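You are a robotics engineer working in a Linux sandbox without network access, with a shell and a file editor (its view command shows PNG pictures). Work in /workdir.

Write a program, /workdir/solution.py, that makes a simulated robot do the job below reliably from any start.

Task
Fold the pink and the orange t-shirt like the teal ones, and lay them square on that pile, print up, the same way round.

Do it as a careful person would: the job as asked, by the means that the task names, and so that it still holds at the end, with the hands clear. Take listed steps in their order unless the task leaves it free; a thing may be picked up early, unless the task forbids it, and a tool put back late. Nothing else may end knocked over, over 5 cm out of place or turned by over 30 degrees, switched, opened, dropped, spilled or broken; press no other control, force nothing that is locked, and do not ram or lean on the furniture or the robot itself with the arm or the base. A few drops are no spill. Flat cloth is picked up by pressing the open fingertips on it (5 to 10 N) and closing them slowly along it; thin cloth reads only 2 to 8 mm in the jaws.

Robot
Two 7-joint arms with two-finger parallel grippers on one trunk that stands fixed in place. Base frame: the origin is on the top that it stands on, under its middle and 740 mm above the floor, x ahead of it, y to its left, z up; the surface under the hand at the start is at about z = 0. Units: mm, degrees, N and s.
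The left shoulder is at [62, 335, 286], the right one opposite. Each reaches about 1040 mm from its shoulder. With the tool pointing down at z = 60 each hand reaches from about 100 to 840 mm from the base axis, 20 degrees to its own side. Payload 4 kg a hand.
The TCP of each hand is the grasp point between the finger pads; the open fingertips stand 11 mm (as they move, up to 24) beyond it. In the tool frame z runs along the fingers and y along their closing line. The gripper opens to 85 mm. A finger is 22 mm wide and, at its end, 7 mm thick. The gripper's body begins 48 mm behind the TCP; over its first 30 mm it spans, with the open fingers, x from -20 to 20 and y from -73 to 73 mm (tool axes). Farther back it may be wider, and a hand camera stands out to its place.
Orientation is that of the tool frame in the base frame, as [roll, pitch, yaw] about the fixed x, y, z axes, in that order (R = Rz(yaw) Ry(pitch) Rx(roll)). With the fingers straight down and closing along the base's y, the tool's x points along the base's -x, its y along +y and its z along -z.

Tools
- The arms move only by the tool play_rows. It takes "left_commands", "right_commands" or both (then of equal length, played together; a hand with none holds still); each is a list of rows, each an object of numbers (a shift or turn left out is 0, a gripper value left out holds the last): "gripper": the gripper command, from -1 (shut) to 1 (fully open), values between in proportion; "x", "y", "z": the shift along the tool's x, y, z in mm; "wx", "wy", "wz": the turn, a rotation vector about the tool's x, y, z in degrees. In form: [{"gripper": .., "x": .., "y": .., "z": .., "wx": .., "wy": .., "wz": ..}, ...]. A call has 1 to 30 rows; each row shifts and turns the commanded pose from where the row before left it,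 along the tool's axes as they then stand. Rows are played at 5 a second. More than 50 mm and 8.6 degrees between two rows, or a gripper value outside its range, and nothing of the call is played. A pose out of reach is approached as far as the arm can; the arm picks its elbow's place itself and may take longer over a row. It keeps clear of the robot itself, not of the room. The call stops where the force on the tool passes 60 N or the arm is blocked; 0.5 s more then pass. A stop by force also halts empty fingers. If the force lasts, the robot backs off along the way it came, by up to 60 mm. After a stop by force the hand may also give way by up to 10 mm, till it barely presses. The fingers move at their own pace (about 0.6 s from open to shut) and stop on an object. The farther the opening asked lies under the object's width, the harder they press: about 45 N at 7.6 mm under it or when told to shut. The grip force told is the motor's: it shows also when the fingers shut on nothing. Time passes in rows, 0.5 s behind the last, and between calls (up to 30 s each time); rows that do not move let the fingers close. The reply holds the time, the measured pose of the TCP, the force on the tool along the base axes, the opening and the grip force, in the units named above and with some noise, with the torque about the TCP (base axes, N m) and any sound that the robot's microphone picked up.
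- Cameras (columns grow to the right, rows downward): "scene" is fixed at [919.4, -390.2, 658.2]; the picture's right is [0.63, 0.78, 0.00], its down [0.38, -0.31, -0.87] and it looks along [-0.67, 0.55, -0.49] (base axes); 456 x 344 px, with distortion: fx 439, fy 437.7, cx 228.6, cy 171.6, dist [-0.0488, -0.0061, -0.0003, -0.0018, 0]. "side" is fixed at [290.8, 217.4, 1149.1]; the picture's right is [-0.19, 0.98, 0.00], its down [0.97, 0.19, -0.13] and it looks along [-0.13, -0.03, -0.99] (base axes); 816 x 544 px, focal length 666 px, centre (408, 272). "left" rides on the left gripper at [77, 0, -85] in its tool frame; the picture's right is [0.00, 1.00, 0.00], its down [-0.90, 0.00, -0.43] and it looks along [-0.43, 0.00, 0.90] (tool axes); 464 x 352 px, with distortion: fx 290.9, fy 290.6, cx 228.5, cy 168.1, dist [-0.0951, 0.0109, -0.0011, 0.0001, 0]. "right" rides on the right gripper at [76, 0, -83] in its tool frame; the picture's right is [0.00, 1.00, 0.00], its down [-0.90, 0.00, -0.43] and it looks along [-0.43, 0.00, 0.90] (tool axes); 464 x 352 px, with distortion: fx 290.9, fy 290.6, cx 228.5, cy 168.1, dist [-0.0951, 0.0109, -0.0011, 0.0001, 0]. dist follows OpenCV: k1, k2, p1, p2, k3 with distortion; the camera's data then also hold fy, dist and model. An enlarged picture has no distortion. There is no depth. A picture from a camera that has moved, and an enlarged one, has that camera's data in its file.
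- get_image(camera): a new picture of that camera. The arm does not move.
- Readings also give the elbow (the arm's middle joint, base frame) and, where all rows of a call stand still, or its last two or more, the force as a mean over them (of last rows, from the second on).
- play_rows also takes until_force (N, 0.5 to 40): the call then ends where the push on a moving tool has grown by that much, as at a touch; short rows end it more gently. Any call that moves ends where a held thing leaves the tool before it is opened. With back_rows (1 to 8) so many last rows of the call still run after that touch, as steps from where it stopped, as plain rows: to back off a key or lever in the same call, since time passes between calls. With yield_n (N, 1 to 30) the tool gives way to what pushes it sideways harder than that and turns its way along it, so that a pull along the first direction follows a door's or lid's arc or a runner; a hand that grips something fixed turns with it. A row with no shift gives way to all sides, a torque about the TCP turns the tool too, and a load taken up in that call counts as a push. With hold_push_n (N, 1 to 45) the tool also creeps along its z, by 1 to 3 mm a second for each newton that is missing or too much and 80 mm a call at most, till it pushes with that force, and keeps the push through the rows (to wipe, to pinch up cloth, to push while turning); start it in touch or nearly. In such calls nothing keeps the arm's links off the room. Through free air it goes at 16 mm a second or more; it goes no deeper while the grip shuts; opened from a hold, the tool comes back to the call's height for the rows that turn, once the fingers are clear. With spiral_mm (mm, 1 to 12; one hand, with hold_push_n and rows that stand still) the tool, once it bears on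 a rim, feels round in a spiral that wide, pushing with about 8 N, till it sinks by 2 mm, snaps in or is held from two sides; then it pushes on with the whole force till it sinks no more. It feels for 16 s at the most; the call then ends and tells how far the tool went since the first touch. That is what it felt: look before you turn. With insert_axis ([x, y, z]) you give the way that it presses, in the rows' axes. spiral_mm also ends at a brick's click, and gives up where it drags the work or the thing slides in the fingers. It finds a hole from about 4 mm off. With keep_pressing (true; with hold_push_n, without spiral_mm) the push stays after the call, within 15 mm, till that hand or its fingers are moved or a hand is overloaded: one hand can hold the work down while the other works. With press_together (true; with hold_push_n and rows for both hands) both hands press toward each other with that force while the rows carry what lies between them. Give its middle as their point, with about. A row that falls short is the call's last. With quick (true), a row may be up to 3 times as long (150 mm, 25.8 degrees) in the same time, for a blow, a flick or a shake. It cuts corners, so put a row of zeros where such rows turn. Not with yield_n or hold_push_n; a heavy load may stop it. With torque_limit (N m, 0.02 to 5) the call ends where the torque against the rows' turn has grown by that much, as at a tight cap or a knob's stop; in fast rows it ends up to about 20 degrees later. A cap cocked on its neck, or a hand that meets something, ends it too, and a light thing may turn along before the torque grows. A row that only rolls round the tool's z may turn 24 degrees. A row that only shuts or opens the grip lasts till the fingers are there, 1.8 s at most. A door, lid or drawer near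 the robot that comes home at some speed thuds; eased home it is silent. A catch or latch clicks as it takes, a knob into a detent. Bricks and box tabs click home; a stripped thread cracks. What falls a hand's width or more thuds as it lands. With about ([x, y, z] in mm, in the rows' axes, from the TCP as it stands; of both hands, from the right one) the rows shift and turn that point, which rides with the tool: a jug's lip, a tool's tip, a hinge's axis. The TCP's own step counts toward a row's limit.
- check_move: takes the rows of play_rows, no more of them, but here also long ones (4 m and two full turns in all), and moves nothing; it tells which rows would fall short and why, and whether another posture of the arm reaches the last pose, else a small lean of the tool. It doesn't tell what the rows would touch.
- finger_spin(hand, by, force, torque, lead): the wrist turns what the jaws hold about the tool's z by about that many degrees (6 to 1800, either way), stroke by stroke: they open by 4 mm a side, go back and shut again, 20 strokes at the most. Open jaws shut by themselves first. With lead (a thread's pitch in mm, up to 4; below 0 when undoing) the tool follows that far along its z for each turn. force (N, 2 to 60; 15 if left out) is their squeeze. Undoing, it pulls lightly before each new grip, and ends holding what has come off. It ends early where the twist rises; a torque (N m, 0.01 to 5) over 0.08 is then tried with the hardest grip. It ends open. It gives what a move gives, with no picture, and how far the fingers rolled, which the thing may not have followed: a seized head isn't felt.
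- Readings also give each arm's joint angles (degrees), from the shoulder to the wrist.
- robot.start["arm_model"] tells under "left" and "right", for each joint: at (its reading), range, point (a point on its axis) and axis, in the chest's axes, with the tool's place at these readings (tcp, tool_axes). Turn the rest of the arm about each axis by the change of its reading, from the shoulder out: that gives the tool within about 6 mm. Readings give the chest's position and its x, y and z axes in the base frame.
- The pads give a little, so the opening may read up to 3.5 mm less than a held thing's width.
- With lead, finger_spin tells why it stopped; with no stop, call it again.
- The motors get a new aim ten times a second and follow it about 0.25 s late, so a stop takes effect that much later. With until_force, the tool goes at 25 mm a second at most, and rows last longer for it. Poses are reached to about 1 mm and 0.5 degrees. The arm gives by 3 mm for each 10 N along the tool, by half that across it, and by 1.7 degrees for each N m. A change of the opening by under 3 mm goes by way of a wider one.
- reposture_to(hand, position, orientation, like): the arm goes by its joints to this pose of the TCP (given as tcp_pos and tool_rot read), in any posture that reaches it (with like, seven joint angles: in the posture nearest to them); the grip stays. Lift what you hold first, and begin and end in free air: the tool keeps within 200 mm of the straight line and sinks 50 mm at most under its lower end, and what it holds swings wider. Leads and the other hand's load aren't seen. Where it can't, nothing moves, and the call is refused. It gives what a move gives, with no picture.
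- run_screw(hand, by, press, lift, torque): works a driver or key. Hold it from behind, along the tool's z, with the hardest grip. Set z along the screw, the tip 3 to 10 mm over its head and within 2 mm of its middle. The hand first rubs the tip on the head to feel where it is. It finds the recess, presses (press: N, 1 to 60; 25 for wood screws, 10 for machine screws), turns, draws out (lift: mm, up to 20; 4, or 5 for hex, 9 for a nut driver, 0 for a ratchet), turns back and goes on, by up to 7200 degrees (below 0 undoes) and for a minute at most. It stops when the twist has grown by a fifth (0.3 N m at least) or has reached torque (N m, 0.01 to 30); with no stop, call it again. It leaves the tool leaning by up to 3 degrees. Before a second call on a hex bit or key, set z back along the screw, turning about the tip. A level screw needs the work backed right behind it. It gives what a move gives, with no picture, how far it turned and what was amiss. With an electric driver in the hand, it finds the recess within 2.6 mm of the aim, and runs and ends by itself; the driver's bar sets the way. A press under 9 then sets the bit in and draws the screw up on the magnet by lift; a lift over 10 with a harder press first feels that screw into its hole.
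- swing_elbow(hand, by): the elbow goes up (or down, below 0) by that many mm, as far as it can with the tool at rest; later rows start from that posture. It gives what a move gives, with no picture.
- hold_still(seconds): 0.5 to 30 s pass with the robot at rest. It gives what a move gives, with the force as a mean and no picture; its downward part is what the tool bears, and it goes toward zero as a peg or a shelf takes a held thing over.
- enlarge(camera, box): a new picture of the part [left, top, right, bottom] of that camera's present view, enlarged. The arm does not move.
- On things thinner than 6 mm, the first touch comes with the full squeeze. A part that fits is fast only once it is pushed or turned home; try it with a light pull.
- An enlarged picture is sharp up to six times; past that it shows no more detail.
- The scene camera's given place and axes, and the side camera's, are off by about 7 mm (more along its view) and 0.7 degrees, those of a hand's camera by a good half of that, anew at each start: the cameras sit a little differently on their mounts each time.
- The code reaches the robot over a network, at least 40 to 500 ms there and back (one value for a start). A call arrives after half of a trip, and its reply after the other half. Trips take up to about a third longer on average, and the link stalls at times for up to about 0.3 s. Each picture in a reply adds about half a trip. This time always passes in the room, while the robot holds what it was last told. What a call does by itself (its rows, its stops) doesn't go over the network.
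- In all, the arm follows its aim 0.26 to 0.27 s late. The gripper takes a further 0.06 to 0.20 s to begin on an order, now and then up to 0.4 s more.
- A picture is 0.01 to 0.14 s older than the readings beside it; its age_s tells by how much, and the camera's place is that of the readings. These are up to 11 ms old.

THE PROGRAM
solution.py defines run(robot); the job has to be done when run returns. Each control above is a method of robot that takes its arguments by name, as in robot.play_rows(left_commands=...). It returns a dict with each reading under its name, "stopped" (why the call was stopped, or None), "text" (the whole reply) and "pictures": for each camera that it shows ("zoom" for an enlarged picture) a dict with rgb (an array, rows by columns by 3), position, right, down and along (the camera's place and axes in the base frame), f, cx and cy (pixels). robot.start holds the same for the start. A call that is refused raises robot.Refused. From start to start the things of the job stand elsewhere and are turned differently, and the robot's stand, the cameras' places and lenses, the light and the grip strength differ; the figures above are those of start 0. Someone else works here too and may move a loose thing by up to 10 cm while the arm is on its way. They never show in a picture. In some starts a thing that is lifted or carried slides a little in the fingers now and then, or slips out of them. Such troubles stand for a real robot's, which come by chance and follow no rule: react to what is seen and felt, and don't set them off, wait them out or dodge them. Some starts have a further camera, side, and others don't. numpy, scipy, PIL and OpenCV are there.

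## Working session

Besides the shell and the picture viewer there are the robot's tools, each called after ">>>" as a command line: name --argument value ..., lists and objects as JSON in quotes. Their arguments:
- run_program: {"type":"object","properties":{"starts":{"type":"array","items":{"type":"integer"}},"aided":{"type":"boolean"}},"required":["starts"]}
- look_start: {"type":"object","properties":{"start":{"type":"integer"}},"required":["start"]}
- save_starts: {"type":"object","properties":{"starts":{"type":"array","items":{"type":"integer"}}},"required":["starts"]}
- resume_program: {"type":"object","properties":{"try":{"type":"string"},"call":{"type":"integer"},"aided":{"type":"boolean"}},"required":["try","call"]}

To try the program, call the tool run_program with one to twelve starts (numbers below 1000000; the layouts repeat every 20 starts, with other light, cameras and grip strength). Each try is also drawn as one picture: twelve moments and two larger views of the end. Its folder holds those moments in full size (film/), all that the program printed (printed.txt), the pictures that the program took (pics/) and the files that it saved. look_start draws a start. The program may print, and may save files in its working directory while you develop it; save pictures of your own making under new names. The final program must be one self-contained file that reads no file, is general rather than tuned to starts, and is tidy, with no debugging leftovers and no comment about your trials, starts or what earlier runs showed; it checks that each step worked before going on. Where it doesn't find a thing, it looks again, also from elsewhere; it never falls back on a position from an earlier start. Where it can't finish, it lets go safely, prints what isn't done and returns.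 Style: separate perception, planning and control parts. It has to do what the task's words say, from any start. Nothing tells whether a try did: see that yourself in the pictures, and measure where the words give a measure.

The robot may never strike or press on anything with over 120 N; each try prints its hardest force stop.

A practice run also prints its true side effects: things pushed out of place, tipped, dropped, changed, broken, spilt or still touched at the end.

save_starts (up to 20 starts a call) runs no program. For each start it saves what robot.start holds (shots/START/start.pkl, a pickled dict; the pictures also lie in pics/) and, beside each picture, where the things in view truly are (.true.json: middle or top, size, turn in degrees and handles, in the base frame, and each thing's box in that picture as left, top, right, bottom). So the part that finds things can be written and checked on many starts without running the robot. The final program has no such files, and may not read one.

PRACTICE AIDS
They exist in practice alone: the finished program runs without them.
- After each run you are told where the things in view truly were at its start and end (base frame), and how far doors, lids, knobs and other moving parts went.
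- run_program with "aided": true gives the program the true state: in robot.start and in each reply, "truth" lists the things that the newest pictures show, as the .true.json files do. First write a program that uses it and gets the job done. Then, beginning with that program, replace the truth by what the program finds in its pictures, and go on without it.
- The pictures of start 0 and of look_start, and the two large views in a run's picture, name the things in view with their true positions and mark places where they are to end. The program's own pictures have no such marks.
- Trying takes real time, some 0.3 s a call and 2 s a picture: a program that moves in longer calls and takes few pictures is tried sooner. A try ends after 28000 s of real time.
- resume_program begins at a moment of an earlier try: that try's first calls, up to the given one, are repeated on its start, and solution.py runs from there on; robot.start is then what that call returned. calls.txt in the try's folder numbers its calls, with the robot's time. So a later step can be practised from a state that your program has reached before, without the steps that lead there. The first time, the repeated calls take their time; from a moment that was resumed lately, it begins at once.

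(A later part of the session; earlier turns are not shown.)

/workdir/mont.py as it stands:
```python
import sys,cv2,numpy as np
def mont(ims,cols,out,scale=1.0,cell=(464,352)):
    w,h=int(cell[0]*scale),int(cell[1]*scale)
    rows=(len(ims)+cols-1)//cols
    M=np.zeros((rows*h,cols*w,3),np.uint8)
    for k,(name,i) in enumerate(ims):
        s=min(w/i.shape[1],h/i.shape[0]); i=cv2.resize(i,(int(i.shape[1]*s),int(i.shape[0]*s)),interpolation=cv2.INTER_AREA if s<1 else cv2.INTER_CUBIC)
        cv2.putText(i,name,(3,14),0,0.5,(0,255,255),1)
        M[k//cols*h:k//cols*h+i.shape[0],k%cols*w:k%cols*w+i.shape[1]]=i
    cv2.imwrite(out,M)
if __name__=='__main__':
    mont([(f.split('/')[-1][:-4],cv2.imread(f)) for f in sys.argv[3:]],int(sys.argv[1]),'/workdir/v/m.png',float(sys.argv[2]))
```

```bash
cd /workdir && ls && wc -l main.py && cat main.py
```

```text
__pycache__
devtail.py
e.py
kin.py
lib0.py
lib1.py
main.py
main_v1.py
main_v2.py
main_v3.py
mont.py
pics
runs
sheet.py
shots
solution.py
start0
summ.sh
tools.py
v
var.py
620 main.py
import cv2
import numpy as np
from scipy.spatial.transform import Rotation

HANDS = ("left", "right")
SIDE = {"left": 1, "right": -1}
SHOULDER = {"left": np.array([60.0, 330.0, 286.0]), "right": np.array([60.0, -330.0, 286.0])}
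UP = np.array([0.0, 0.0, 1.0])
TIP = 24.0
P = dict(hem_bite=24, hem_w=38, side_bite=28, side_w=44, scoop=10, lay_x=84, pull=130, bias=0,
         comb=25, neck_lean=15, stretch=3, pick_bite=32, pick_w=52, loop=-7, roll=22, push=7, pick_push=7, thick=8, tilt=37, slack=50, neck_bite=28, neck_w=46, short=24,
         route=[((430, 170), -40), ((430, 400), -60), ((330, 570), -50)], gate=(150, 35), swing=(), step=35)


def note(*words):
    pass


# ------------------------------------------------------------------ geometry
def unit(deg):
    return np.array([np.cos(np.radians(deg)), np.sin(np.radians(deg))])


def heading(v):
    return float(np.degrees(np.arctan2(v[1], v[0])))


def wrap(deg):
    return (deg + 180.0) % 360.0 - 180.0


def at(xy, z):
    return np.array([xy[0], xy[1], z], float)


def tool(yaw, lean=0.0, toward=0.0):
    """Fingers down, camera on the side `yaw`, then leant so that the fingers point to `toward`."""
    x = at(unit(yaw), 0)
    upright = np.stack([x, np.cross(-UP, x), -UP], 1)
    return leant(upright, lean, toward)


def leant(rot, lean, toward):
    axis = np.cross(-UP, at(unit(toward), 0))
    return Rotation.from_rotvec(axis * np.radians(lean)).as_matrix() @ rot


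def blend(a, b, t):
    return a @ Rotation.from_rotvec(t * Rotation.from_matrix(a.T @ b).as_rotvec()).as_matrix()


def finger_reach(width):
    """How far the fingertips stand beyond the TCP at this opening."""
    return TIP - 57.0 + np.sqrt(57.0 ** 2 - (width / 2 - 5.5) ** 2)


class Pose:
    def __init__(self, pos, rot, width=None):
        self.pos, self.rot, self.width = np.asarray(pos, float), rot, width

    @staticmethod
    def by_tip(tip, rot, width=None):
        return Pose(np.asarray(tip, float) - TIP * rot[:, 2], rot, width)

    @property
    def tip(self):
        return self.pos + TIP * self.rot[:, 2]

    def moved(self, shift, width=None):
        return Pose(self.pos + shift, self.rot, width)


class Frame:
    """Plane axes on the table: u along `angle`, v to its left."""

    def __init__(self, origin, angle):
        self.origin, self.angle = np.asarray(origin, float), angle
        self.u, self.v = unit(angle), unit(angle + 90)

    def point(self, u, v):
        return self.origin + u * self.u + v * self.v

    def local(self, points):
        return (np.asarray(points) - self.origin) @ np.stack([self.u, self.v], 1)


# ---------------------------------------------------------------- perception
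def project(pic, points):
    d = points - np.asarray(pic["position"])
    depth = d @ np.asarray(pic["along"])
    x, y = d @ np.asarray(pic["right"]) / depth, d @ np.asarray(pic["down"]) / depth
    r2 = x * x + y * y
    k1, k2, p1, p2, k3 = pic.get("dist", np.zeros(5))
    k = 1 + r2 * (k1 + r2 * (k2 + r2 * k3))
    col = pic["cx"] + pic["f"] * (x * k + 2 * p1 * x * y + p2 * (r2 + 2 * x * x))
    row = pic["cy"] + pic.get("fy", pic["f"]) * (y * k + p1 * (r2 + 2 * y * y) + 2 * p2 * x * y)
    hidden = (depth <= 0) | (r2 > 2.0)
    return np.where(hidden, -1e4, col).astype(np.float32), np.where(hidden, -1e4, row).astype(np.float32)


class TopView:
    """A picture redrawn on a level plane, one pixel to the millimetre, its colours balanced on the grey table."""
    CORNER = np.array([-200.0, -560.0])
    SHAPE = (740, 1480)
    # middle hue, hue range, the two channels whose difference shows the colour, the least difference
    COLOURS = {"pink": (330, 38, 0, 1, 20), "orange": (26, 16, 0, 2, 36), "teal": (180, 35, 1, 0, 18)}

    def __init__(self, pic, z):
        self.eye, self.z = np.asarray(pic["position"]), z
        grid = np.dstack([*np.indices(self.SHAPE), np.full(self.SHAPE, z)]) + at(self.CORNER, 0)
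        col, row = project(pic, grid)
        self.rgb = cv2.remap(pic["rgb"], col, row, cv2.INTER_LINEAR)
        smooth = cv2.GaussianBlur(self.rgb.astype(np.float32), (0, 0), 1.2)
        _, sat, val = cv2.split(cv2.cvtColor(smooth, cv2.COLOR_RGB2HSV))
        table = (sat < 0.2) & (val > 60) & (grid[..., 0] < 450)
        grey = np.median(smooth[table], 0) if table.any() else np.ones(3, np.float32)
        self.balanced = smooth * (grey.mean() / grey)
        self.hue, self.sat, self.val = cv2.split(cv2.cvtColor(self.balanced, cv2.COLOR_RGB2HSV))

    def mask(self, colour):
        hue, spread, high, low, least = self.COLOURS[colour]
        strength = (self.balanced[..., high] - self.balanced[..., low]) * (abs(wrap(self.hue - hue)) < spread)
        nearby = cv2.dilate(strength, np.ones((7, 7), np.uint8))
        mask = (strength > least) & (strength > 0.4 * nearby)
        mask = cv2.morphologyEx(mask.astype(np.uint8), cv2.MORPH_CLOSE, np.ones((3, 3), np.uint8))
        return cv2.morphologyEx(mask, cv2.MORPH_OPEN, np.ones((5, 5), np.uint8))

    def share(self, colour, points):
        """The part of these points that shows the colour."""
        rows, cols = np.clip((np.asarray(points) - self.CORNER).astype(int), 0, np.array(self.SHAPE) - 1).T
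        return self.mask(colour)[rows, cols].mean()

    def table_edge(self):
        """Where, ahead of the camera, the table gives way to the darker floor."""
        row, col = (self.eye[:2] - self.CORNER).astype(int)
        ahead = self.val[row:, col - 350:col + 350]
        fall = np.median((ahead[:-4] - ahead[4:]) * (ahead[4:] > 8), 1)
        return self.eye[0] + (fall.argmax() + 2) * self.eye[2] / (self.eye[2] - self.z)

    def cloth(self, colour):
        """The outline of the largest patch of that colour."""
        contours = cv2.findContours(self.mask(colour), cv2.RETR_EXTERNAL, cv2.CHAIN_APPROX_NONE)[0]
        if not contours:
            return None
        return max(contours, key=cv2.contourArea)[:, 0, ::-1] + self.CORNER


def shift_between(first, second, half=110, search=25):
    """How far what lies under the camera appears moved in the second view."""
    row, col = (first.eye[:2] - first.CORNER).astype(int)
    wide = half + search
    patch = first.balanced[row - half:row + half, col - half:col + half]
    score = cv2.matchTemplate(second.balanced[row - wide:row + wide, col - wide:col + wide], patch, cv2.TM_CCOEFF_NORMED)
    note("match", score.max())
    return np.array(np.unravel_index(score.argmax(), score.shape)) - search if score.max() > 0.6 else np.zeros(2)


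def right_angles(outline, arm=35):
    """Outward corners of about 90 degrees: (point, heading of the outward bisector, misfit)."""
    n = len(outline)
    spin = np.sign(cv2.contourArea(outline.astype(np.float32), True))
    a = np.roll(outline, arm, 0) - outline
    b = np.roll(outline, -arm, 0) - outline
    angle = np.degrees(np.arctan2(spin * (b[:, 0] * a[:, 1] - b[:, 1] * a[:, 0]), (a * b).sum(1))) % 360
    found = []
    for i in np.argsort(angle):
        if angle[i] > 120:
            break
        if all(min((i - j) % n, (j - i) % n) > arm for j, *_ in found):
            out = -(a[i] / np.linalg.norm(a[i]) + b[i] / np.linalg.norm(b[i]))
            found.append((i, outline[i], heading(out), abs(angle[i] - 92)))
    return [f[1:] for f in found]


def find_hem(outline):
    """The two hem corners, as {side: (point, heading out of the hem)}; side 1 is to the left of that heading."""
    corners, best = right_angles(outline), None
    for p, out_p, misfit_p in corners:
        for q, out_q, misfit_q in corners:
            span = np.linalg.norm(p - q)
            if not 200 < span < 360:
                continue
            frame = Frame((p + q) / 2, heading(p - q) - 90)
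            depth = frame.local(outline)[:, 0]
            skew = abs(wrap(out_p - 45 - frame.angle)) + abs(wrap(out_q + 45 - frame.angle))
            cost = skew + 0.5 * (misfit_p + misfit_q) + depth.max() + 0.3 * abs(span - 320)
            if depth.max() < 60 and depth.min() < -200 and skew < 70 and (best is None or cost < best[0]):
                best = cost, {1: (p, out_p - 45), -1: (q, out_q + 45)}


class Shape:
    """An outline in axes along its two straight sides: u from the end near the robot, v from the middle line."""

    def __init__(self, outline, first=50, last=190):
        self.frame = Frame([0, 0], 0)
        self.outline = outline
        for _ in range(3):
            self.points = self.frame.local(outline)
            near = np.percentile(self.points[:, 0], 8)
            us = np.arange(near + first, near + last, 5.0)
            middles = [(self.side(u, 1) + self.side(u, -1)) / 2 for u in us]
            slope, offset = np.polyfit(us, middles, 1)
            self.frame = Frame(self.frame.point(near, offset + slope * near), self.frame.angle + np.degrees(np.arctan(slope)))
        self.points = self.frame.local(outline)
        self.length = self.points[:, 0].max()

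    def side(self, u, sign, band=4):
        return sign * (sign * self.points[abs(self.points[:, 0] - u) <= band, 1]).max()

    def end(self, v, sign, band=4):
        return sign * (sign * self.points[abs(self.points[:, 1] - v) <= band, 0]).max()


class Box:
    """The rectangle of a folded shirt; u runs from the collar to the fold."""

    def __init__(self, outline, about):
        (_, _, angle) = cv2.minAreaRect(outline.astype(np.float32))
        angle = about + (angle - about + 45) % 90 - 45
        frame = Frame([0, 0], angle)
        local = frame.local(outline)
        low, high = local.min(0), local.max(0)
        self.length, self.width = high - low
        self.frame = Frame(frame.point(*(low + high) / 2), angle)
        self.points = self.frame.local(outline)


# ------------------------------------------------------------------ planning
class Pinch:
    """A pinch over a cloth's edge: one fingertip `bite` inside it, the other outside.

    Beyond `ledge`, the table's front edge, the outer finger dips to get under cloth that hangs over.
    """

    def __init__(self, edge, outward, rot, bite, width, thick=2.0, ledge=np.inf):
        self.rot, self.width, self.thick, self.outward, self.ledge = rot, width, thick, outward, ledge
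        self.out = unit(outward)
        self.spot = np.asarray(edge) - bite * self.out
        if self.spot[0] > ledge - 8:
            self.deepen(self.spot[0] - ledge + 8)

    def deepen(self, more):
        self.spot, self.width = self.spot - more * self.out, min(self.width + more, 80)

    def pose(self, width, height):
        """The inner fingertip on its spot, and `height` higher than where the fingers touch down."""
        dip = np.clip(0.7 * ((self.spot + width * self.out)[0] - self.ledge - 3), 0, width / 2)
        rot = leant(self.rot, np.degrees(np.arcsin(dip / max(width, 1))), self.outward + 180)
        across = rot[:, 1] * np.sign(rot[:2, 1] @ self.out)
        reach = finger_reach(width) * rot[:, 2]
        inner, outer = (min((reach + side * across * (width / 2 + thick) + edge * rot[:, 0])[2] for thick in (0, 7) for edge in (-11, 11))
                        for side in (-1, 1))
        z = self.thick - inner if dip else max(self.thick - inner, -outer)
        return Pose(at(self.spot - (reach - across * width / 2)[:2], z + height), rot, width)


def arc(start, end, rise, steps):
    """Poses that carry the fingertips over a half ellipse."""
    poses = []
    for a in np.linspace(0, np.pi, steps + 1)[1:]:
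        t = (1 - np.cos(a)) / 2
        tip = start.tip + t * (end.tip - start.tip) + UP * rise * np.sin(a)
        poses.append(Pose.by_tip(tip, blend(start.rot, end.rot, a / np.pi)))
    return poses


def view_pose(xy, z=560.0, yaw=0.0):
    """The hand camera above `xy`, looking nearly straight down."""
    rot = tool(yaw, 20, yaw)
    return Pose(at(xy, z) - rot @ np.array([77.0, 0.0, -85.0]), rot, 85)


def elbow_up(hand, pose):
    """Joint angles near those of the plain elbow-up posture for this pose."""
    way = heading(pose.pos - 310 * pose.rot[:, 2] - SHOULDER[hand])
    s = -SIDE[hand]
    return [s * way, 20, 0, 90, 0, 70, s * wrap(heading(pose.rot[:, 0]) - way)]


# ------------------------------------------------------------------- control
class Arms:
    def __init__(self, robot):
        self.robot, self.state = robot, dict(robot.start)
        self.camera_error = {}

    def call(self, name, **args):
        reply = getattr(self.robot, name)(**args)
        self.state.update(reply)
        if reply.get("stopped"):
            note("stopped", reply["stopped"])
        note("call", name)
        return reply

    def pose(self, hand):
        rot = Rotation.from_euler("xyz", self.state[hand + "_tool_rot"], degrees=True).as_matrix()
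        return Pose(self.state[hand + "_tcp_pos"], rot)

    def width(self, hand):
        return self.state[hand + "_grip_width"]

    def rows(self, hand, poses):
        rows, last = [], self.pose(hand)
        for pose in poses:
            shift = last.rot.T @ (pose.pos - last.pos)
            turn = Rotation.from_matrix(last.rot.T @ pose.rot).as_rotvec(degrees=True)
            row = dict(zip(("x", "y", "z", "wx", "wy", "wz"), map(float, (*shift, *turn))))
            if pose.width is not None:
                row["gripper"] = float(np.clip(pose.width / 42.5 - 1, -1, 1))
            rows.append(row)
            last = pose
        return rows

    def subdivide(self, paths, step):
        last = {h: self.pose(h) for h in paths}
        fine = {h: [] for h in paths}
        for poses in zip(*paths.values()):
            goal = dict(zip(paths, poses))
            count = 1
            for h in paths:
                turn = np.degrees(Rotation.from_matrix(last[h].rot.T @ goal[h].rot).magnitude())
                count = max(count, np.linalg.norm(goal[h].pos - last[h].pos) / step, turn / 8.0)
            count = int(np.ceil(count - 0.05))
            for h in paths:
                fine[h] += [Pose(last[h].pos + t * (goal[h].pos - last[h].pos), blend(last[h].rot, goal[h].rot, t), goal[h].width)
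                            for t in np.arange(1, count + 1) / count]
            last = goal
        return fine

    def move(self, paths, step=45.0, **options):
        """Take the hands through their lists of poses together, `step` mm a row at most."""
        goals = {h: path[-1] for h, path in paths.items()}
        while any(paths.values()):
            fine = self.subdivide(paths, step)
            reply = self.call("play_rows", **{h + "_commands": self.rows(h, fine[h][:30]) for h in fine}, **options)
            if reply["stopped"]:
                break
            paths = {h: fine[h][30:] for h in fine}
        for h in goals:
            miss = np.linalg.norm(self.pose(h).pos - goals[h].pos)
            if miss > 8:
                note("MISS", h, round(miss), goals[h].pos.round(), self.state[h + "_joint angles"])

    def reposture(self, hand, pose):
        angles = Rotation.from_matrix(pose.rot).as_euler("xyz", degrees=True)
        self.call("reposture_to", hand=hand, position=pose.pos.tolist(), orientation=angles.tolist(), like=elbow_up(hand, pose))

    def picture(self, hand):
        pic = dict(self.robot.get_image(camera=hand)["pictures"][hand])
        pic["position"] = np.asarray(pic["position"]) - self.pose(hand).rot @ self.camera_error.get(hand, np.zeros(3))
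        return pic

    def look(self, hand, pose, z):
        self.move({hand: [pose]})
        return TopView(self.picture(hand), z)

    def calibrate(self, hand, xy):
        """Two views from one place, a quarter turn apart, show how the camera sits askew on its mount."""
        turned, straight = view_pose(xy, yaw=90.0), view_pose(xy)
        first = self.look(hand, turned, 10)
        shift = shift_between(first, self.look(hand, straight, 10))
        error = np.linalg.solve([[1, 1], [-1, 1]], shift)
        self.camera_error[hand] = straight.rot.T @ at(error, 0)
        note("camera", hand, error)

    def close_on(self, grips, hover, push):
        self.move({h: [g.pose(g.width, hover), g.pose(g.width, 25)] for h, g in grips.items()})
        self.move({h: [g.pose(g.width, 8), g.pose(g.width, 3)] for h, g in grips.items()}, step=10)
        self.call("play_rows", **{h + "_commands": [{"z": 0.0}] * 2 for h in grips}, hold_push_n=push)
        note("pressed")
        paths = {}
        for h, g in grips.items():
            slack = self.pose(h).pos - g.pose(g.width, 0).pos
            note("slack", h, slack.round(1))
            paths[h] = [g.pose(w, -1).moved(slack, w) for w in np.linspace(g.width, 0, 9)[1:]]
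        self.move(paths)
        note("pinched")

    def pinch(self, grips, hover=70.0, push=7):
        for _ in range(3):
            self.close_on(grips, hover, push)
            grips = {h: g for h, g in grips.items() if self.width(h) < 1.4}
            if not grips:
                return
            self.move({h: [self.pose(h).moved(3 * UP, 12), self.pose(h).moved(20 * UP, 20)] for h in grips})
            for g in grips.values():
                g.deepen(9)
            hover = 35

    def release(self, hands, width=26.0, back=45.0):
        paths = {}
        for h in hands:
            pose = self.pose(h)
            out = pose.moved(-back * pose.rot[:, 2], width)
            paths[h] = [pose.moved(0.2 * UP, width), pose.moved(0.4 * UP, width), pose.moved(0.6 * UP, width), out, out.moved(50 * UP)]
        self.move(paths, step=20)
        note("released")

    def stroke_off(self, outward, length, upright=0.0):
        """Open, and draw the inner fingers outward over the pinched lips so that these lie down."""
        paths = {}
        for h, way in outward.items():
            pose, out = self.pose(h), at(unit(way), 0)
            end = Pose.by_tip(pose.tip + (14 + length) * out + 3 * UP, leant(pose.rot, upright * (h == "left"), way), 28)
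            paths[h] = [pose.moved(3 * out, 14), pose.moved(9 * out, 28), pose.moved(14 * out, 28), end, end.moved(40 * UP, 28), end.moved(90 * UP - 10 * out, 28)]
        self.move(paths, step=14)
        note("released")


# ------------------------------------------------------------------- the job
def rest(hand):
    return Pose([370, 330 * SIDE[hand], 330], tool(0), 85)


def survey(arms, colour, xy=(270, 0), z=5, hand="right"):
    other = "left" if hand == "right" else "right"
    arms.move({hand: [Pose([330, 150 * SIDE[hand], 330], tool(0), 85)], other: [rest(other)]})
    if hand not in arms.camera_error:
        arms.calibrate(hand, xy)
    view = arms.look(hand, view_pose(xy), z)
    note("view", view, colour)
    arms.ledge = view.table_edge()
    note("ledge", arms.ledge)
    return view.cloth(colour)


def lay_face_down(arms, hem):
    grips = {}
    for h in HANDS:
        corner, out = hem[SIDE[h]]
        far = np.linalg.norm(corner - SHOULDER[h][:2])
        lean = np.clip((far - 660) / 6, 0, 38)
        yaw = np.clip(out + 90, 70, 100) if lean == 0 else 78
        grips[h] = Pinch(corner - 14 * SIDE[h] * unit(out + 90), yaw - 90, tool(yaw, lean, yaw), P["hem_bite"], P["hem_w"])
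    arms.move({h: [g.pose(g.width, 180)] for h, g in grips.items()})
    arms.pinch(grips)
    start = {h: arms.pose(h) for h in HANDS}
    middle = np.mean([p.tip for p in start.values()], 0)
    paths = {}
    for h in HANDS:
        s = SIDE[h]
        paths[h] = [start[h].moved(90 * UP),
                    Pose.by_tip([380, 0.72 * middle[1] + s * 140, 300], blend(start[h].rot, tool(90), 0.4)),
                    Pose.by_tip([400, 0.4 * middle[1] + s * 148, 430], blend(start[h].rot, tool(90), 0.7)),
                    Pose.by_tip([420, s * 148, 430], tool(90))]
    arms.move(paths, step=38)
    note("hang", "scene")
    arms.move({h: [Pose.by_tip([530, s * 148, 356], tool(90)), Pose.by_tip([500, s * 148, 176], tool(90)),
                   Pose.by_tip([250, s * 148, 40], tool(90 - 8 * s, 10, 180)),
                   Pose.by_tip([P["lay_x"], s * 148, 12], tool(90 - 15 * s, 25, s * 150))] for h, s in SIDE.items()}, step=38)
    note("laid")
    arms.release(HANDS)
    arms.move({h: [Pose([260, 200 * SIDE[h], 220], tool(60))] for h in HANDS})


def side_grip(shape, u, sign, lean=0.0, thick=2.0):
    f = shape.frame
    edge = shape.side(u, sign)
    return Pinch(f.point(u, edge), f.angle + 90 * sign, tool(f.angle, lean, f.angle + 180), P["side_bite"], P["side_w"], thick)


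def side_arc(arms, hand, shape, grip, sign, half, height, roll):
    f = shape.frame
    u, v = f.local(grip.spot)
    flap = sign * v - half - P["loop"]
    end = Pose.by_tip(at(f.point(u, v - 2 * sign * flap), height), leant(grip.rot, roll, f.angle + 90 * sign))
    return arc(arms.pose(hand), end, 0.75 * flap + 5, 9)


def fold_sides(arms, shape, half):
    low_u, high_u = 55, shape.length - 110
    for k, (own, other) in enumerate((("left", "right"), ("right", "left"))):
        s = SIDE[own]
        grips = {own: side_grip(shape, high_u, s, thick=5), other: side_grip(shape, low_u, s, lean=10)}
        arms.move({own: [Pose([400, s * 220, 200], tool(0))], other: [Pose([200, -s * 60, 200], tool(0))]})
        arms.pinch(grips)
        arms.move({own: side_arc(arms, own, shape, grips[own], s, half, 14 + 10 * k, P["roll"]),
                   other: side_arc(arms, other, shape, grips[other], s, half, 12, P["roll"])})
        note("folded", "scene")
        arms.release(HANDS)
        arms.move({own: [Pose([400, s * 200, 200], tool(0))], other: [Pose([220, -s * 80, 200], tool(0))]})
        if k == 0:
            arms.move({h: [Pose([320, SIDE[h] * 170, 200], tool(0))] for h in HANDS})


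def fold_in_half(arms, strip):
    f = strip.frame
    grips = {}
    for h, s in SIDE.items():
        v = strip.side(strip.length - 70, s) - s * 20
        rot = tool(f.angle + 90 * s, 6, f.angle + 180)
        grips[h] = Pinch(f.point(strip.end(v, 1), v), f.angle, leant(rot, 6, f.angle - 90 * s), P["neck_bite"], P["neck_w"], 5, arms.ledge)
    arms.move({h: [Pose([400, SIDE[h] * 170, 200], tool(60 * SIDE[h]))] for h in HANDS})
    arms.pinch(grips)
    pull = P["pull"]
    paths = {}
    for h, s in SIDE.items():
        u, v = f.local(grips[h].spot)
        start = Pose.by_tip(at(f.point(u + pull, v), 35), grips[h].rot)
        end_u = pull + (strip.length - u) - P["short"]
        end = Pose.by_tip(at(f.point(end_u, v + P["bias"]), 22), leant(tool(f.angle + 84 * s, P["neck_lean"], f.angle), 5, f.angle - 90 * s))
        paths[h] = [start] + arc(start, end, 0.8 * (u + pull - end_u) / 2, 16)
    arms.move(paths, step=30)
    note("halved", "scene")
    if P["comb"]:
        arms.stroke_off({h: f.angle + 180 for h in HANDS}, P["comb"] - 10, 0)
    else:
        arms.release(HANDS)
    arms.move({h: [Pose([300, SIDE[h] * 180, 220], tool(40 * SIDE[h]))] for h in HANDS})


def held(middle, angle, span, z, lean=0.0):
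    """Both hands at the ends of a folded shirt whose middle line runs along `angle`."""
    half = span / 2 * unit(angle)
    round_base = np.clip(0.35 * (560 - middle[1]), 0, 25) * (middle[1] > 400 and middle[0] < 200)
    return {"left": Pose.by_tip(at(middle - half, z), tool(angle + 90, P["scoop"] + lean, angle)),
            "right": Pose.by_tip(at(middle + half, z), leant(tool(angle + 90, P["tilt"], angle + 90), P["scoop"] + 6 + lean + round_base, angle + 180))}


def through(*stations):
    return {h: [station[h] for station in stations] for h in HANDS}


def holds_both_halves(arms, grip, colour):
    """Lift the collar end and look whether anything stays on the table under it."""
    down = arms.pose("left")
    arms.move({"left": [down.moved(at(-10 * grip.out, 35)), down.moved(at(-50 * grip.out, 70))]}, step=22)
    under = Frame(grip.spot, grip.outward)
    view = TopView(arms.picture("left"), 3)
    left_behind = view.share(colour, [under.point(u, v) for u in range(-18, 10, 3) for v in range(-15, 16, 5)])
    note("view", view, colour)
    note("behind", left_behind)
    if left_behind > 0.5:
        arms.move({"left": [down.moved(at(-10 * grip.out, 35)), down.moved(10 * UP)]}, step=22)
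        arms.stroke_off({"left": grip.outward}, 15)
    return left_behind <= 0.5


def put_on_pile(arms, pack, pile, height, colour):
    f, g = pack.frame, pile.frame
    ends = pack.points[abs(pack.points[:, 1]) < 11, 0]
    rots = held(f.origin, f.angle, 0, 0)
    grips = {"left": Pinch(f.point(ends.min(), 0), f.angle + 180, rots["left"].rot, P["pick_bite"], P["pick_w"], P["thick"]),
             "right": Pinch(f.point(ends.max(), 0), f.angle, leant(tool(f.angle + 90, P.get("pick_tilt", P["tilt"]), f.angle + 90), P["scoop"], f.angle + 180), P["pick_bite"], P["pick_w"], P["thick"])}
    arms.move({"left": [Pose([230, 80, 220], tool(80))], "right": [Pose([430, -150, 220], tool(80, 25, 100))]})
    if not P.get("dry"):
        arms.pinch(grips, hover=80, push=P["pick_push"])
        for _ in range(2):
            if holds_both_halves(arms, grips["left"], colour):
                break
            grips["left"].deepen(12)
            arms.pinch({"left": grips["left"]})
    span = np.linalg.norm(grips["left"].spot - grips["right"].spot)
    middle = np.mean([grip.spot for grip in grips.values()], 0)
    target = g.point(*f.local(middle))
    near = span - P["slack"]
    sag = np.sqrt(span ** 2 - near ** 2) / 2
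    top = height + sag + 95
    arms.move(through(held(middle + 20 * f.u, f.angle, near, 25 + sag + 20, 4),
                      held(middle + [50, 20], f.angle - 5, near, top, 6)), step=22)
    note("lifted", "scene")
    route = [held(np.array(xy), angle, near, top, 6) for xy, angle in P["route"]] + [held(g.point(*P["gate"]), g.angle - 25, near, top, 6), held(target, g.angle, near, top, 6)]
    arms.move(through(*route), step=P["step"])
    note("over", "scene")
    arms.move(through(held(target, g.angle, near, height + sag + 25, 6), held(target, g.angle, (span + near) / 2, height + 0.7 * sag + 12, 6),
                      held(target, g.angle, span + P["stretch"], height + 14, 4)), step=14)
    note("placed", "scene")
    if P["comb"]:
        arms.stroke_off({"left": g.angle + 180, "right": g.angle}, P["comb"], 12)
    else:
        arms.release(HANDS, 28)
    arms.move({"right": [Pose([330, 330, 220], tool(70, 35, 90)), Pose([400, 50, 280], tool(40, 10, 90)), rest("right")]})


def pile_view(arms, height):
    rot = tool(0, 12, 0)
    arms.reposture("left", Pose(np.array([130, 560, 440]) - rot @ np.array([77.0, 0.0, -85.0]), rot))
    arms.move({"left": [arms.pose("left").moved(0.2 * UP, 85)] * 3})
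    note("elbow", arms.state["left_elbow"], arms.state["left_joint angles"])
    return TopView(arms.picture("left"), height)


def run(robot):
    arms = Arms(robot)
    for h in HANDS:
        arms.reposture(h, rest(h))
    arms.calibrate("left", (300, 560))
    view = pile_view(arms, 42)
    note("view", view, "teal")
    pile = Box(view.cloth("teal"), 0)
    note("pile", pile.frame.origin, pile.frame.angle, pile.length, pile.width)
    height = 42
    for colour in P.get("colours", ("pink", "orange")):
        arms.reposture("left", rest("left"))
        if P.get("dry"):
            pack = Box(np.array([[170, -88], [390, -88], [390, 88], [170, 88], [170, 0], [390, 0]]), 0)
            put_on_pile(arms, pack, pile, height + 8, colour)
            height += 25
            continue
        if colour == "pink":
            outline = survey(arms, colour, (270, -180))
        else:
            outline = survey(arms, colour, (300, 580), hand="left")
        hem = find_hem(outline)
        note("hem", hem)
        lay_face_down(arms, hem)
        shape = Shape(survey(arms, colour))
        note("flat", shape.frame.origin, shape.frame.angle, shape.length, shape.side(120, 1), shape.side(120, -1))
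        fold_sides(arms, shape, pile.width / 2)
        strip = Shape(survey(arms, colour, z=10), 40, 330)
        note("strip", strip.frame.origin, strip.frame.angle, strip.length, [(round(strip.side(u, 1)), round(strip.side(u, -1))) for u in (40, 140, 240, 340)])
        fold_in_half(arms, strip)
        pack = Box(survey(arms, colour, z=18, hand="left"), 0)
        note("pack", pack.frame.origin, pack.frame.angle, pack.length, pack.width)
        put_on_pile(arms, pack, pile, height, colour)
        height += 25
        view = pile_view(arms, height)
        note("view", view, colour)
        box = Box(view.cloth(colour), 0)
        note("result", box.frame.origin, box.frame.angle, box.length, box.width)
```

```bash
cd /workdir && cat devtail.py var.py summ.sh sheet.py; diff main_v3.py main.py | head -300; ls runs/016_start5 runs/016_start5/pics | head -100
```

```text
# ======== development wrapper
import time as _time, pickle as _pickle, sys as _sys
_sys.path.insert(0,'/workdir')
from tools import drawgrid as _grid
_D=dict(n=0,arms=None,t0=_time.time())
_init=Arms.__init__
def _i(self,robot):
    _init(self,robot); _D['arms']=self
Arms.__init__=_i
np.set_printoptions(precision=1,suppress=True)
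def note(*w):
    a=_D['arms']; s=a.state
    if w[0]=='call':
        if P.get('trace'): print(f"      {s['time_s']:.0f} {w[1]}",*[f"|{h[0]} {np.round(s[h+'_tcp_pos']).astype(int).tolist()} e{np.round(s[h+'_elbow']).astype(int).tolist()} q{np.round(s[h+'_joint angles']).astype(int).tolist()}" for h in HANDS])
        return
    if w[0]=='view':
        v=w[1]; im=v.rgb[:,:,::-1].copy(); c=v.cloth(w[2]); _D['n']+=1
        _grid(im,-200,540,-560,920,1.0)
        if c is not None:
            for p in (c-v.CORNER).astype(int)[::4]: im[p[0],p[1]]=(0,255,0)
            m=((c.min(0)+c.max(0))/2-v.CORNER).astype(int); r=int(max(c.max(0)-c.min(0))/2+50)
            im=cv2.copyMakeBorder(im,400,400,400,400,0)[m[0]+400-r:m[0]+400+r,m[1]+400-r:m[1]+400+r]
        cv2.imwrite(f"v{_D['n']:02d}_{w[2]}.png",im); return
    if len(w)>1 and isinstance(w[1],str) and w[1]=='scene' and P.get('pics',True):
        _D['n']+=1; cv2.imwrite(f"s{_D['n']:02d}_{w[0]}.png",a.robot.get_image(camera='scene')['pictures']['scene']['rgb'][:,:,::-1])
    if len(w)==1 or (isinstance(w[1],str) and w[1]=='scene'):
        print(f"{s['time_s']:.0f}s/{_time.time()-_D['t0']:.0f} {w[0]}",*[f"|{h[0]} z{s[h+'_tcp_pos'][2]:.0f} F{np.round(s[h+'_force']).astype(int).tolist()} w{s[h+'_grip_width']}" for h in HANDS])
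    else: print('  ',*[round(float(x),1) if isinstance(x,(float,np.floating)) else x for x in w])
_run=run
def run(robot):
    import os, re
    k=int(re.search(r'start(\d+)',os.getcwd()).group(1))
    P.update(VAR.get(k,{})); print('VAR',k,VAR.get(k))
    import io, contextlib
    with open('log.txt','w',buffering=1) as f, contextlib.redirect_stdout(f):
        print('VAR',k,VAR.get(k)); (ENTRY if 'ENTRY' in globals() else _run)(robot)
VAR={
1:dict(),
8:dict(),
2:dict(comb=0),
3:dict(short=30),
5:dict(stretch=10,pick_bite=28,pick_w=48),
7:dict(short=18,comb=35),
12:dict(neck_lean=5),
9:dict(slack=70,stretch=8),
}
r=$1; shift
for s in "$@"; do echo "== $s"; grep -E "camera|pinched|flat|strip|pack|result|MISS|stopped|lifted|placed|pile|WARN|behind" runs/${r}_start$s/log.txt | sed -E 's/F\[[^]]*\]//g; s/^[0-9]+s\/[0-9]+ //; s/\|[lr] z[0-9]+ +//g; s/  +/ /g' | cut -c1-130 | tr '\n' ';' ; echo; done
import sys,glob,cv2,re
from mont import mont
run=sys.argv[1]; starts=sys.argv[2].split(','); pat=sys.argv[3]; cell=int(sys.argv[4]) if len(sys.argv)>4 else 300
rows=[]
for s in starts:
    fs=sorted([f for f in glob.glob(f'/workdir/runs/{run}_start{s}/[vs][0-9]*.png') if re.search(pat,f.split('/')[-1])],key=lambda f:f.split('/')[-1][1:])
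    rows.append([(s+':'+f.split('/')[-1][:-4],cv2.imread(f)) for f in fs])
import numpy as np
cols=int(sys.argv[5]) if len(sys.argv)>5 else max(map(len,rows))
ims=[]
for r in rows: ims+=r+([('',np.zeros((9,9,3),np.uint8))]*(-len(r)%cols) if len(sys.argv)<=6 else [])
mont(ims,cols,'/workdir/v/m.png',1,(cell,cell if 'v' in pat else int(cell*0.76)))
11c11
<          pick_bite=32, pick_w=54, loop=-9, roll=22, push=7, pick_push=7, thick=8, tilt=37, slack=45, neck_bite=28, neck_w=42, short=8,
---
>          comb=25, neck_lean=15, stretch=3, pick_bite=32, pick_w=52, loop=-7, roll=22, push=7, pick_push=7, thick=8, tilt=37, slack=50, neck_bite=28, neck_w=46, short=24,
127a128,139
>     def share(self, colour, points):
>         """The part of these points that shows the colour."""
>         rows, cols = np.clip((np.asarray(points) - self.CORNER).astype(int), 0, np.array(self.SHAPE) - 1).T
>         return self.mask(colour)[rows, cols].mean()
> 
>     def table_edge(self):
>         """Where, ahead of the camera, the table gives way to the darker floor."""
>         row, col = (self.eye[:2] - self.CORNER).astype(int)
>         ahead = self.val[row:, col - 350:col + 350]
>         fall = np.median((ahead[:-4] - ahead[4:]) * (ahead[4:] > 8), 1)
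>         return self.eye[0] + (fall.argmax() + 2) * self.eye[2] / (self.eye[2] - self.z)
> 
219c231,241
<     """A pinch over a cloth's edge: one fingertip `bite` inside it, the other outside."""
---
>     """A pinch over a cloth's edge: one fingertip `bite` inside it, the other outside.
> 
>     Beyond `ledge`, the table's front edge, the outer finger dips to get under cloth that hangs over.
>     """
> 
>     def __init__(self, edge, outward, rot, bite, width, thick=2.0, ledge=np.inf):
>         self.rot, self.width, self.thick, self.outward, self.ledge = rot, width, thick, outward, ledge
>         self.out = unit(outward)
>         self.spot = np.asarray(edge) - bite * self.out
>         if self.spot[0] > ledge - 8:
>             self.deepen(self.spot[0] - ledge + 8)
221,224c243,244
<     def __init__(self, edge, outward, rot, bite, width, thick=2.0, roll=0.0):
<         self.rot, self.width, self.thick, self.roll = rot, width, thick, roll
<         self.outward = outward
<         self.spot = np.asarray(edge) - bite * unit(outward)
---
>     def deepen(self, more):
>         self.spot, self.width = self.spot - more * self.out, min(self.width + more, 80)
227,229c247,250
<         """The inner fingertip on its spot, the lowest point of both `height` above the table."""
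<         rot = leant(self.rot, self.roll * (1 - width / self.width) ** 2, self.outward + 180)
<         across = rot[:, 1] * np.sign(rot[:2, 1] @ unit(self.outward))
---
>         """The inner fingertip on its spot, and `height` higher than where the fingers touch down."""
>         dip = np.clip(0.7 * ((self.spot + width * self.out)[0] - self.ledge - 3), 0, width / 2)
>         rot = leant(self.rot, np.degrees(np.arcsin(dip / max(width, 1))), self.outward + 180)
>         across = rot[:, 1] * np.sign(rot[:2, 1] @ self.out)
231,236c252,255
<         inner = reach - across * width / 2
<         tips = [reach + s * across * (width / 2 + t) + e * 11 * rot[:, 0] for s in (-1, 1) for t in (0, 7) for e in (-1, 1)]
<         low_inner = min(p[2] for p in tips[:4])
<         low_outer = min(p[2] for p in tips[4:])
<         z = max(self.thick - low_inner, -low_outer) + height
<         return Pose(at(self.spot - inner[:2], z), rot, width)
---
>         inner, outer = (min((reach + side * across * (width / 2 + thick) + edge * rot[:, 0])[2] for thick in (0, 7) for edge in (-11, 11))
>                         for side in (-1, 1))
>         z = self.thick - inner if dip else max(self.thick - inner, -outer)
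>         return Pose(at(self.spot - (reach - across * width / 2)[:2], z + height), rot, width)
368c387
<                 g.spot, g.width = g.spot - 8 * unit(g.outward), g.width + 10
---
>                 g.deepen(9)
379a399,408
>     def stroke_off(self, outward, length, upright=0.0):
>         """Open, and draw the inner fingers outward over the pinched lips so that these lie down."""
>         paths = {}
>         for h, way in outward.items():
>             pose, out = self.pose(h), at(unit(way), 0)
>             end = Pose.by_tip(pose.tip + (14 + length) * out + 3 * UP, leant(pose.rot, upright * (h == "left"), way), 28)
>             paths[h] = [pose.moved(3 * out, 14), pose.moved(9 * out, 28), pose.moved(14 * out, 28), end, end.moved(40 * UP, 28), end.moved(90 * UP - 10 * out, 28)]
>         self.move(paths, step=14)
>         note("released")
> 
392a422,423
>     arms.ledge = view.table_edge()
>     note("ledge", arms.ledge)
461c492
<         grips[h] = Pinch(f.point(strip.end(v, 1), v), f.angle, leant(rot, 6, f.angle - 90 * s), P["neck_bite"], P["neck_w"], 5)
---
>         grips[h] = Pinch(f.point(strip.end(v, 1), v), f.angle, leant(rot, 6, f.angle - 90 * s), P["neck_bite"], P["neck_w"], 5, arms.ledge)
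470c501
<         end = Pose.by_tip(at(f.point(end_u, v + P["bias"]), 22), tool(f.angle + 78 * s, 5, f.angle))
---
>         end = Pose.by_tip(at(f.point(end_u, v + P["bias"]), 22), leant(tool(f.angle + 84 * s, P["neck_lean"], f.angle), 5, f.angle - 90 * s))
474c505,508
<     arms.release(HANDS)
---
>     if P["comb"]:
>         arms.stroke_off({h: f.angle + 180 for h in HANDS}, P["comb"] - 10, 0)
>     else:
>         arms.release(HANDS)
490c524,539
< def put_on_pile(arms, pack, pile, height):
---
> def holds_both_halves(arms, grip, colour):
>     """Lift the collar end and look whether anything stays on the table under it."""
>     down = arms.pose("left")
>     arms.move({"left": [down.moved(at(-10 * grip.out, 35)), down.moved(at(-50 * grip.out, 70))]}, step=22)
>     under = Frame(grip.spot, grip.outward)
>     view = TopView(arms.picture("left"), 3)
>     left_behind = view.share(colour, [under.point(u, v) for u in range(-18, 10, 3) for v in range(-15, 16, 5)])
>     note("view", view, colour)
>     note("behind", left_behind)
>     if left_behind > 0.5:
>         arms.move({"left": [down.moved(at(-10 * grip.out, 35)), down.moved(10 * UP)]}, step=22)
>         arms.stroke_off({"left": grip.outward}, 15)
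>     return left_behind <= 0.5
> 
> 
> def put_on_pile(arms, pack, pile, height, colour):
498a548,552
>         for _ in range(2):
>             if holds_both_halves(arms, grips["left"], colour):
>                 break
>             grips["left"].deepen(12)
>             arms.pinch({"left": grips["left"]})
505c559
<     arms.move(through(held(middle, f.angle, (span + near) / 2, 25 + 0.7 * sag), held(middle + [20, 0], f.angle, near, 25 + sag + 40, 4),
---
>     arms.move(through(held(middle + 20 * f.u, f.angle, near, 25 + sag + 20, 4),
512c566
<                       held(target, g.angle, span, height + 16, 4)), step=14)
---
>                       held(target, g.angle, span + P["stretch"], height + 14, 4)), step=14)
514c568,571
<     arms.release(HANDS, 28)
---
>     if P["comb"]:
>         arms.stroke_off({"left": g.angle + 180, "right": g.angle}, P["comb"], 12)
>     else:
>         arms.release(HANDS, 28)
540c597
<             put_on_pile(arms, pack, pile, height + 8)
---
>             put_on_pile(arms, pack, pile, height + 8, colour)
558c615
<         put_on_pile(arms, pack, pile, height)
---
>         put_on_pile(arms, pack, pile, height, colour)
runs/016_start5:
calls.txt
film
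film.png
log.txt
pics
printed.txt
s03_hang.png
s05_folded.png
s06_folded.png
s08_halved.png
s12_lifted.png
s13_over.png
s14_placed.png
s17_hang.png
s19_folded.png
s20_folded.png
s22_halved.png
s26_lifted.png
s27_over.png
s28_placed.png
solution.py
v01_teal.png
v02_pink.png
v04_pink.png
v07_pink.png
v09_pink.png
v10_pink.png
v11_pink.png
v15_pink.png
v16_orange.png
v18_orange.png
v21_orange.png
v23_orange.png
v24_orange.png
v25_orange.png
v29_orange.png

runs/016_start5/pics:
000_left.json
000_left.png
000_right.json
000_right.png
000_scene.json
000_scene.png
000_side.json
000_side.png
006_left.json
006_left.png
009_left.json
009_left.png
013_left.json
013_left.png
018_right.json
018_right.png
021_right.json
021_right.png
023_right.json
023_right.png
032_scene.json
032_scene.png
040_right.json
040_right.png
049_scene.json
049_scene.png
062_scene.json
062_scene.png
068_right.json
068_right.png
078_scene.json
078_scene.png
084_left.json
084_left.png
104_left.json
104_left.png
113_left.json
113_left.png
122_scene.json
122_scene.png
124_scene.json
124_scene.png
126_scene.json
126_scene.png
132_left.json
132_left.png
137_left.json
137_left.png
145_scene.json
145_scene.png
152_right.json
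152_right.png
160_scene.json
160_scene.png
171_scene.json
171_scene.png
176_right.json
176_right.png
185_scene.json
185_scene.png
190_left.json
```

```bash
cd /workdir && python3 sheet.py 016 5,12,9 '^v' 260 8 && bash summ.sh 016 5 12 9 | cut -c1-2500
```

```text
== 5
 camera left [-5. 0.]; pile [ 16.2 545.2] 1.8 217.8 180.2; camera right [ 2.5 -4.5];pinched w3.1 w2.7; flat [59.8 4.4] 0.2 435.4 157.2 -156.8;pinched w4.9 w5.0;pinched w4.8 w6.1; strip [61.7 6.9] -0.6 429.8 [(82, -82), (86, -86), (88, -86), (89, -88)];pinched w4.0 w3.6; MISS left 10 [197. 76. 45.] [95.4, 27.8, 27.4, 145.2, 13.7, 0.3, -169.6]; MISS left 91 [181. 76. 148.] [101.8, 27.5, 28.8, 145.0, 10.9, 3.0, -171.6]; MISS right 92 [177. -64. 139.] [105.3, 30.1, 28.7, 144.5, 10.5, 1.6, -176.5]; pack [274. 14.8] 1.2 238.4 192.1;pinched w0.0 w6.4;pinched w1.1 w6.4;pinched w3.5 w6.4; behind 1.0;pinched w3.8 w6.4; behind 1.0;pinched w4.8 w6.4;lifted w4.5 w6.4;placed w4.5 w5.4; result [ 49.8 551.5] -2.5 257.4 194.7;pinched w3.5 w3.6; flat [53. -8.8] -0.1 441.9 162.9 -163.1;pinched w4.7 w3.0;pinched w3.7 w4.5; strip [ 54.8 -10.1] 0.7 434.8 [(81, -85), (86, -86), (87, -87), (87, -89)];pinched w5.7 w6.6; MISS right 19 [190. -80. 45.] [94.9, 25.0, 25.6, 144.8, 19.9, 4.1, -176.5]; MISS left 90 [173. 60. 138.] [106.4, 29.9, 29.1, 144.3, 5.6, 1.7, -172.5]; MISS right 90 [174. -79. 156.] [102.7, 24.8, 28.4, 145.1, 14.8, 5.8, -176.5]; pack [275. -13.5] 0.0 226.0 183.0;pinched w2.4 w6.0; behind 1.0;pinched w3.9 w6.0; behind 1.0;pinched w3.2 w6.0;lifted w3.2 w5.5;placed w2.8 w3.5; result [ 17.4 541.5] -1.6 217.6 167.6;
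== 12
 camera left [0.5 0.5]; pile [ 17. 499.] 1.2 222.3 189.1; camera right [-1. 3.];pinched w2.0 w2.4; flat [61.7 -4. ] -1.0 441.5 163.2 -163.9;pinched w3.3 w4.1;pinched w3.8 w4.0; strip [61.3 -8.1] 0.8 440.4 [(94, -93), (95, -96), (95, -93), (93, -95)];pinched w4.6 w3.8; pack [283.2 -9.5] 0.9 232.7 194.0;pinched w2.3 w3.0; behind 1.0;pinched w2.6 w3.0; behind 1.0;pinched w4.4 w3.0;lifted w4.4 w3.0;placed w4.1 w3.0; result [ 25.7 492.8] -2.8 228.7 176.9;pinched w2.7 w2.4; flat [55.6 4.1] -1.3 444.4 158.7 -159.5;pinched w4.4 w3.7;pinched w4.5 w4.0; strip [57. 3.1] -1.2 437.0 [(87, -89), (93, -92), (94, -92), (89, -95)];pinched w4.3 w4.5; pack [279.5 -4. ] 0.0 225.0 202.0;pinched w2.6 w3.6; behind 1.0;pinched w4.1 w3.6; behind 1.0;pinched w4.1 w3.6;lifted w3.9 w3.6;placed w3.9 w3.6; result [ 28.6 497.7] -6.7 204.6 194.7;
== 9
 camera left [2. 4.]; pile [ 15.2 545.6] 1.8 221.8 183.0; camera right [4. 4.];pinched w2.1 w2.8; flat [62.5 4.5] -2.1 444.1 159.3 -160.0;pinched w3.3 w2.6;pinched w1.4 w4.4; strip [62.1 -5.9] -0.4 437.6 [(92, -91), (95, -95), (95, -95), (93, -93)];pinched w5.2 w4.8; MISS left 93 [180. 67. 139.] [100.0, 30.1, 27.8, 144.8, 13.0, -0.5, -173.9]; MISS right 92 [178. -81. 136.] [-63.6, -42.8, -116.5, 145.1, -91.2, 26.4, -60.9]; pack [276.2 -6.4] -0.8 247.6 194.4;pinched w0.0 w4.1;pinched w1.4 w4.1; behind 1.0;pinched w2.2 w4.1; behind 1.0;pinched w4.4 w4.1;lifted w4.4 w4.1;placed w4.4 w4.1; result [ 54.7 528. ] 28.5 268.8 186.3;pinched w2.0 w4.0; flat [56.3 -4.9] -2.1 448.4 164.7 -164.8;pinched w2.4 w1.9;pinched w2.4 w3.7; MISS left 74 [121. -14. 125.] [25.3, 106.2, -116.8, 138.3, 97.7, 101.8, -152.2]; MISS right 63 [394. 13. 136.] [-101.3, -62.4, -121.5, 77.7, -32.6, 77.4, -23.9]; MISS right 202 [ 400. -200. 200.] [-101.0, -56.2, -119.8, 87.4, -32.8, 71.9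, -17.1]; MISS left 197 [220. 80. 200.] [24.7, 104.7, -117.8, 138.0, 95.3, 101.9, -152.4]; strip [59.8 -9.1] -1.4 442.3 [(83, -84), (87, -85), (87, -87), (88, -90)];pinched w5.5 w4.3; MISS right 9 [194. -85. 45.] [-62.8, -43.0, -112.2, 144.5, -85.4, 28.6, -65.6]; stopped stopped in row 7 (right hand): the arm was blocked (forearm on something outside); the commanded pose is now the measured; MISS left 87 [183. 57. 138.] [103.9, 29.0, 28.7, 143.7, 6.7, 2.2, -169.1]; MISS right 81 [178. -83. 146.] [-49.4, -54.9, -92.0, 145.0, -79.6, 48.1, -73.4]; pack [279.3 -14.9] -2.4 238.3 186.7;pinched w0.0 w3.8;pinched w2.9 w3.8; behind 1.0;pinched w2.5 w3.8; behind 1.0;pinched w3.9 w3.8;lifted w3.9 w3.8;placed w3.5 w3.6; result [ 29.9 537.7] -1.9 209.9 179.6;
```

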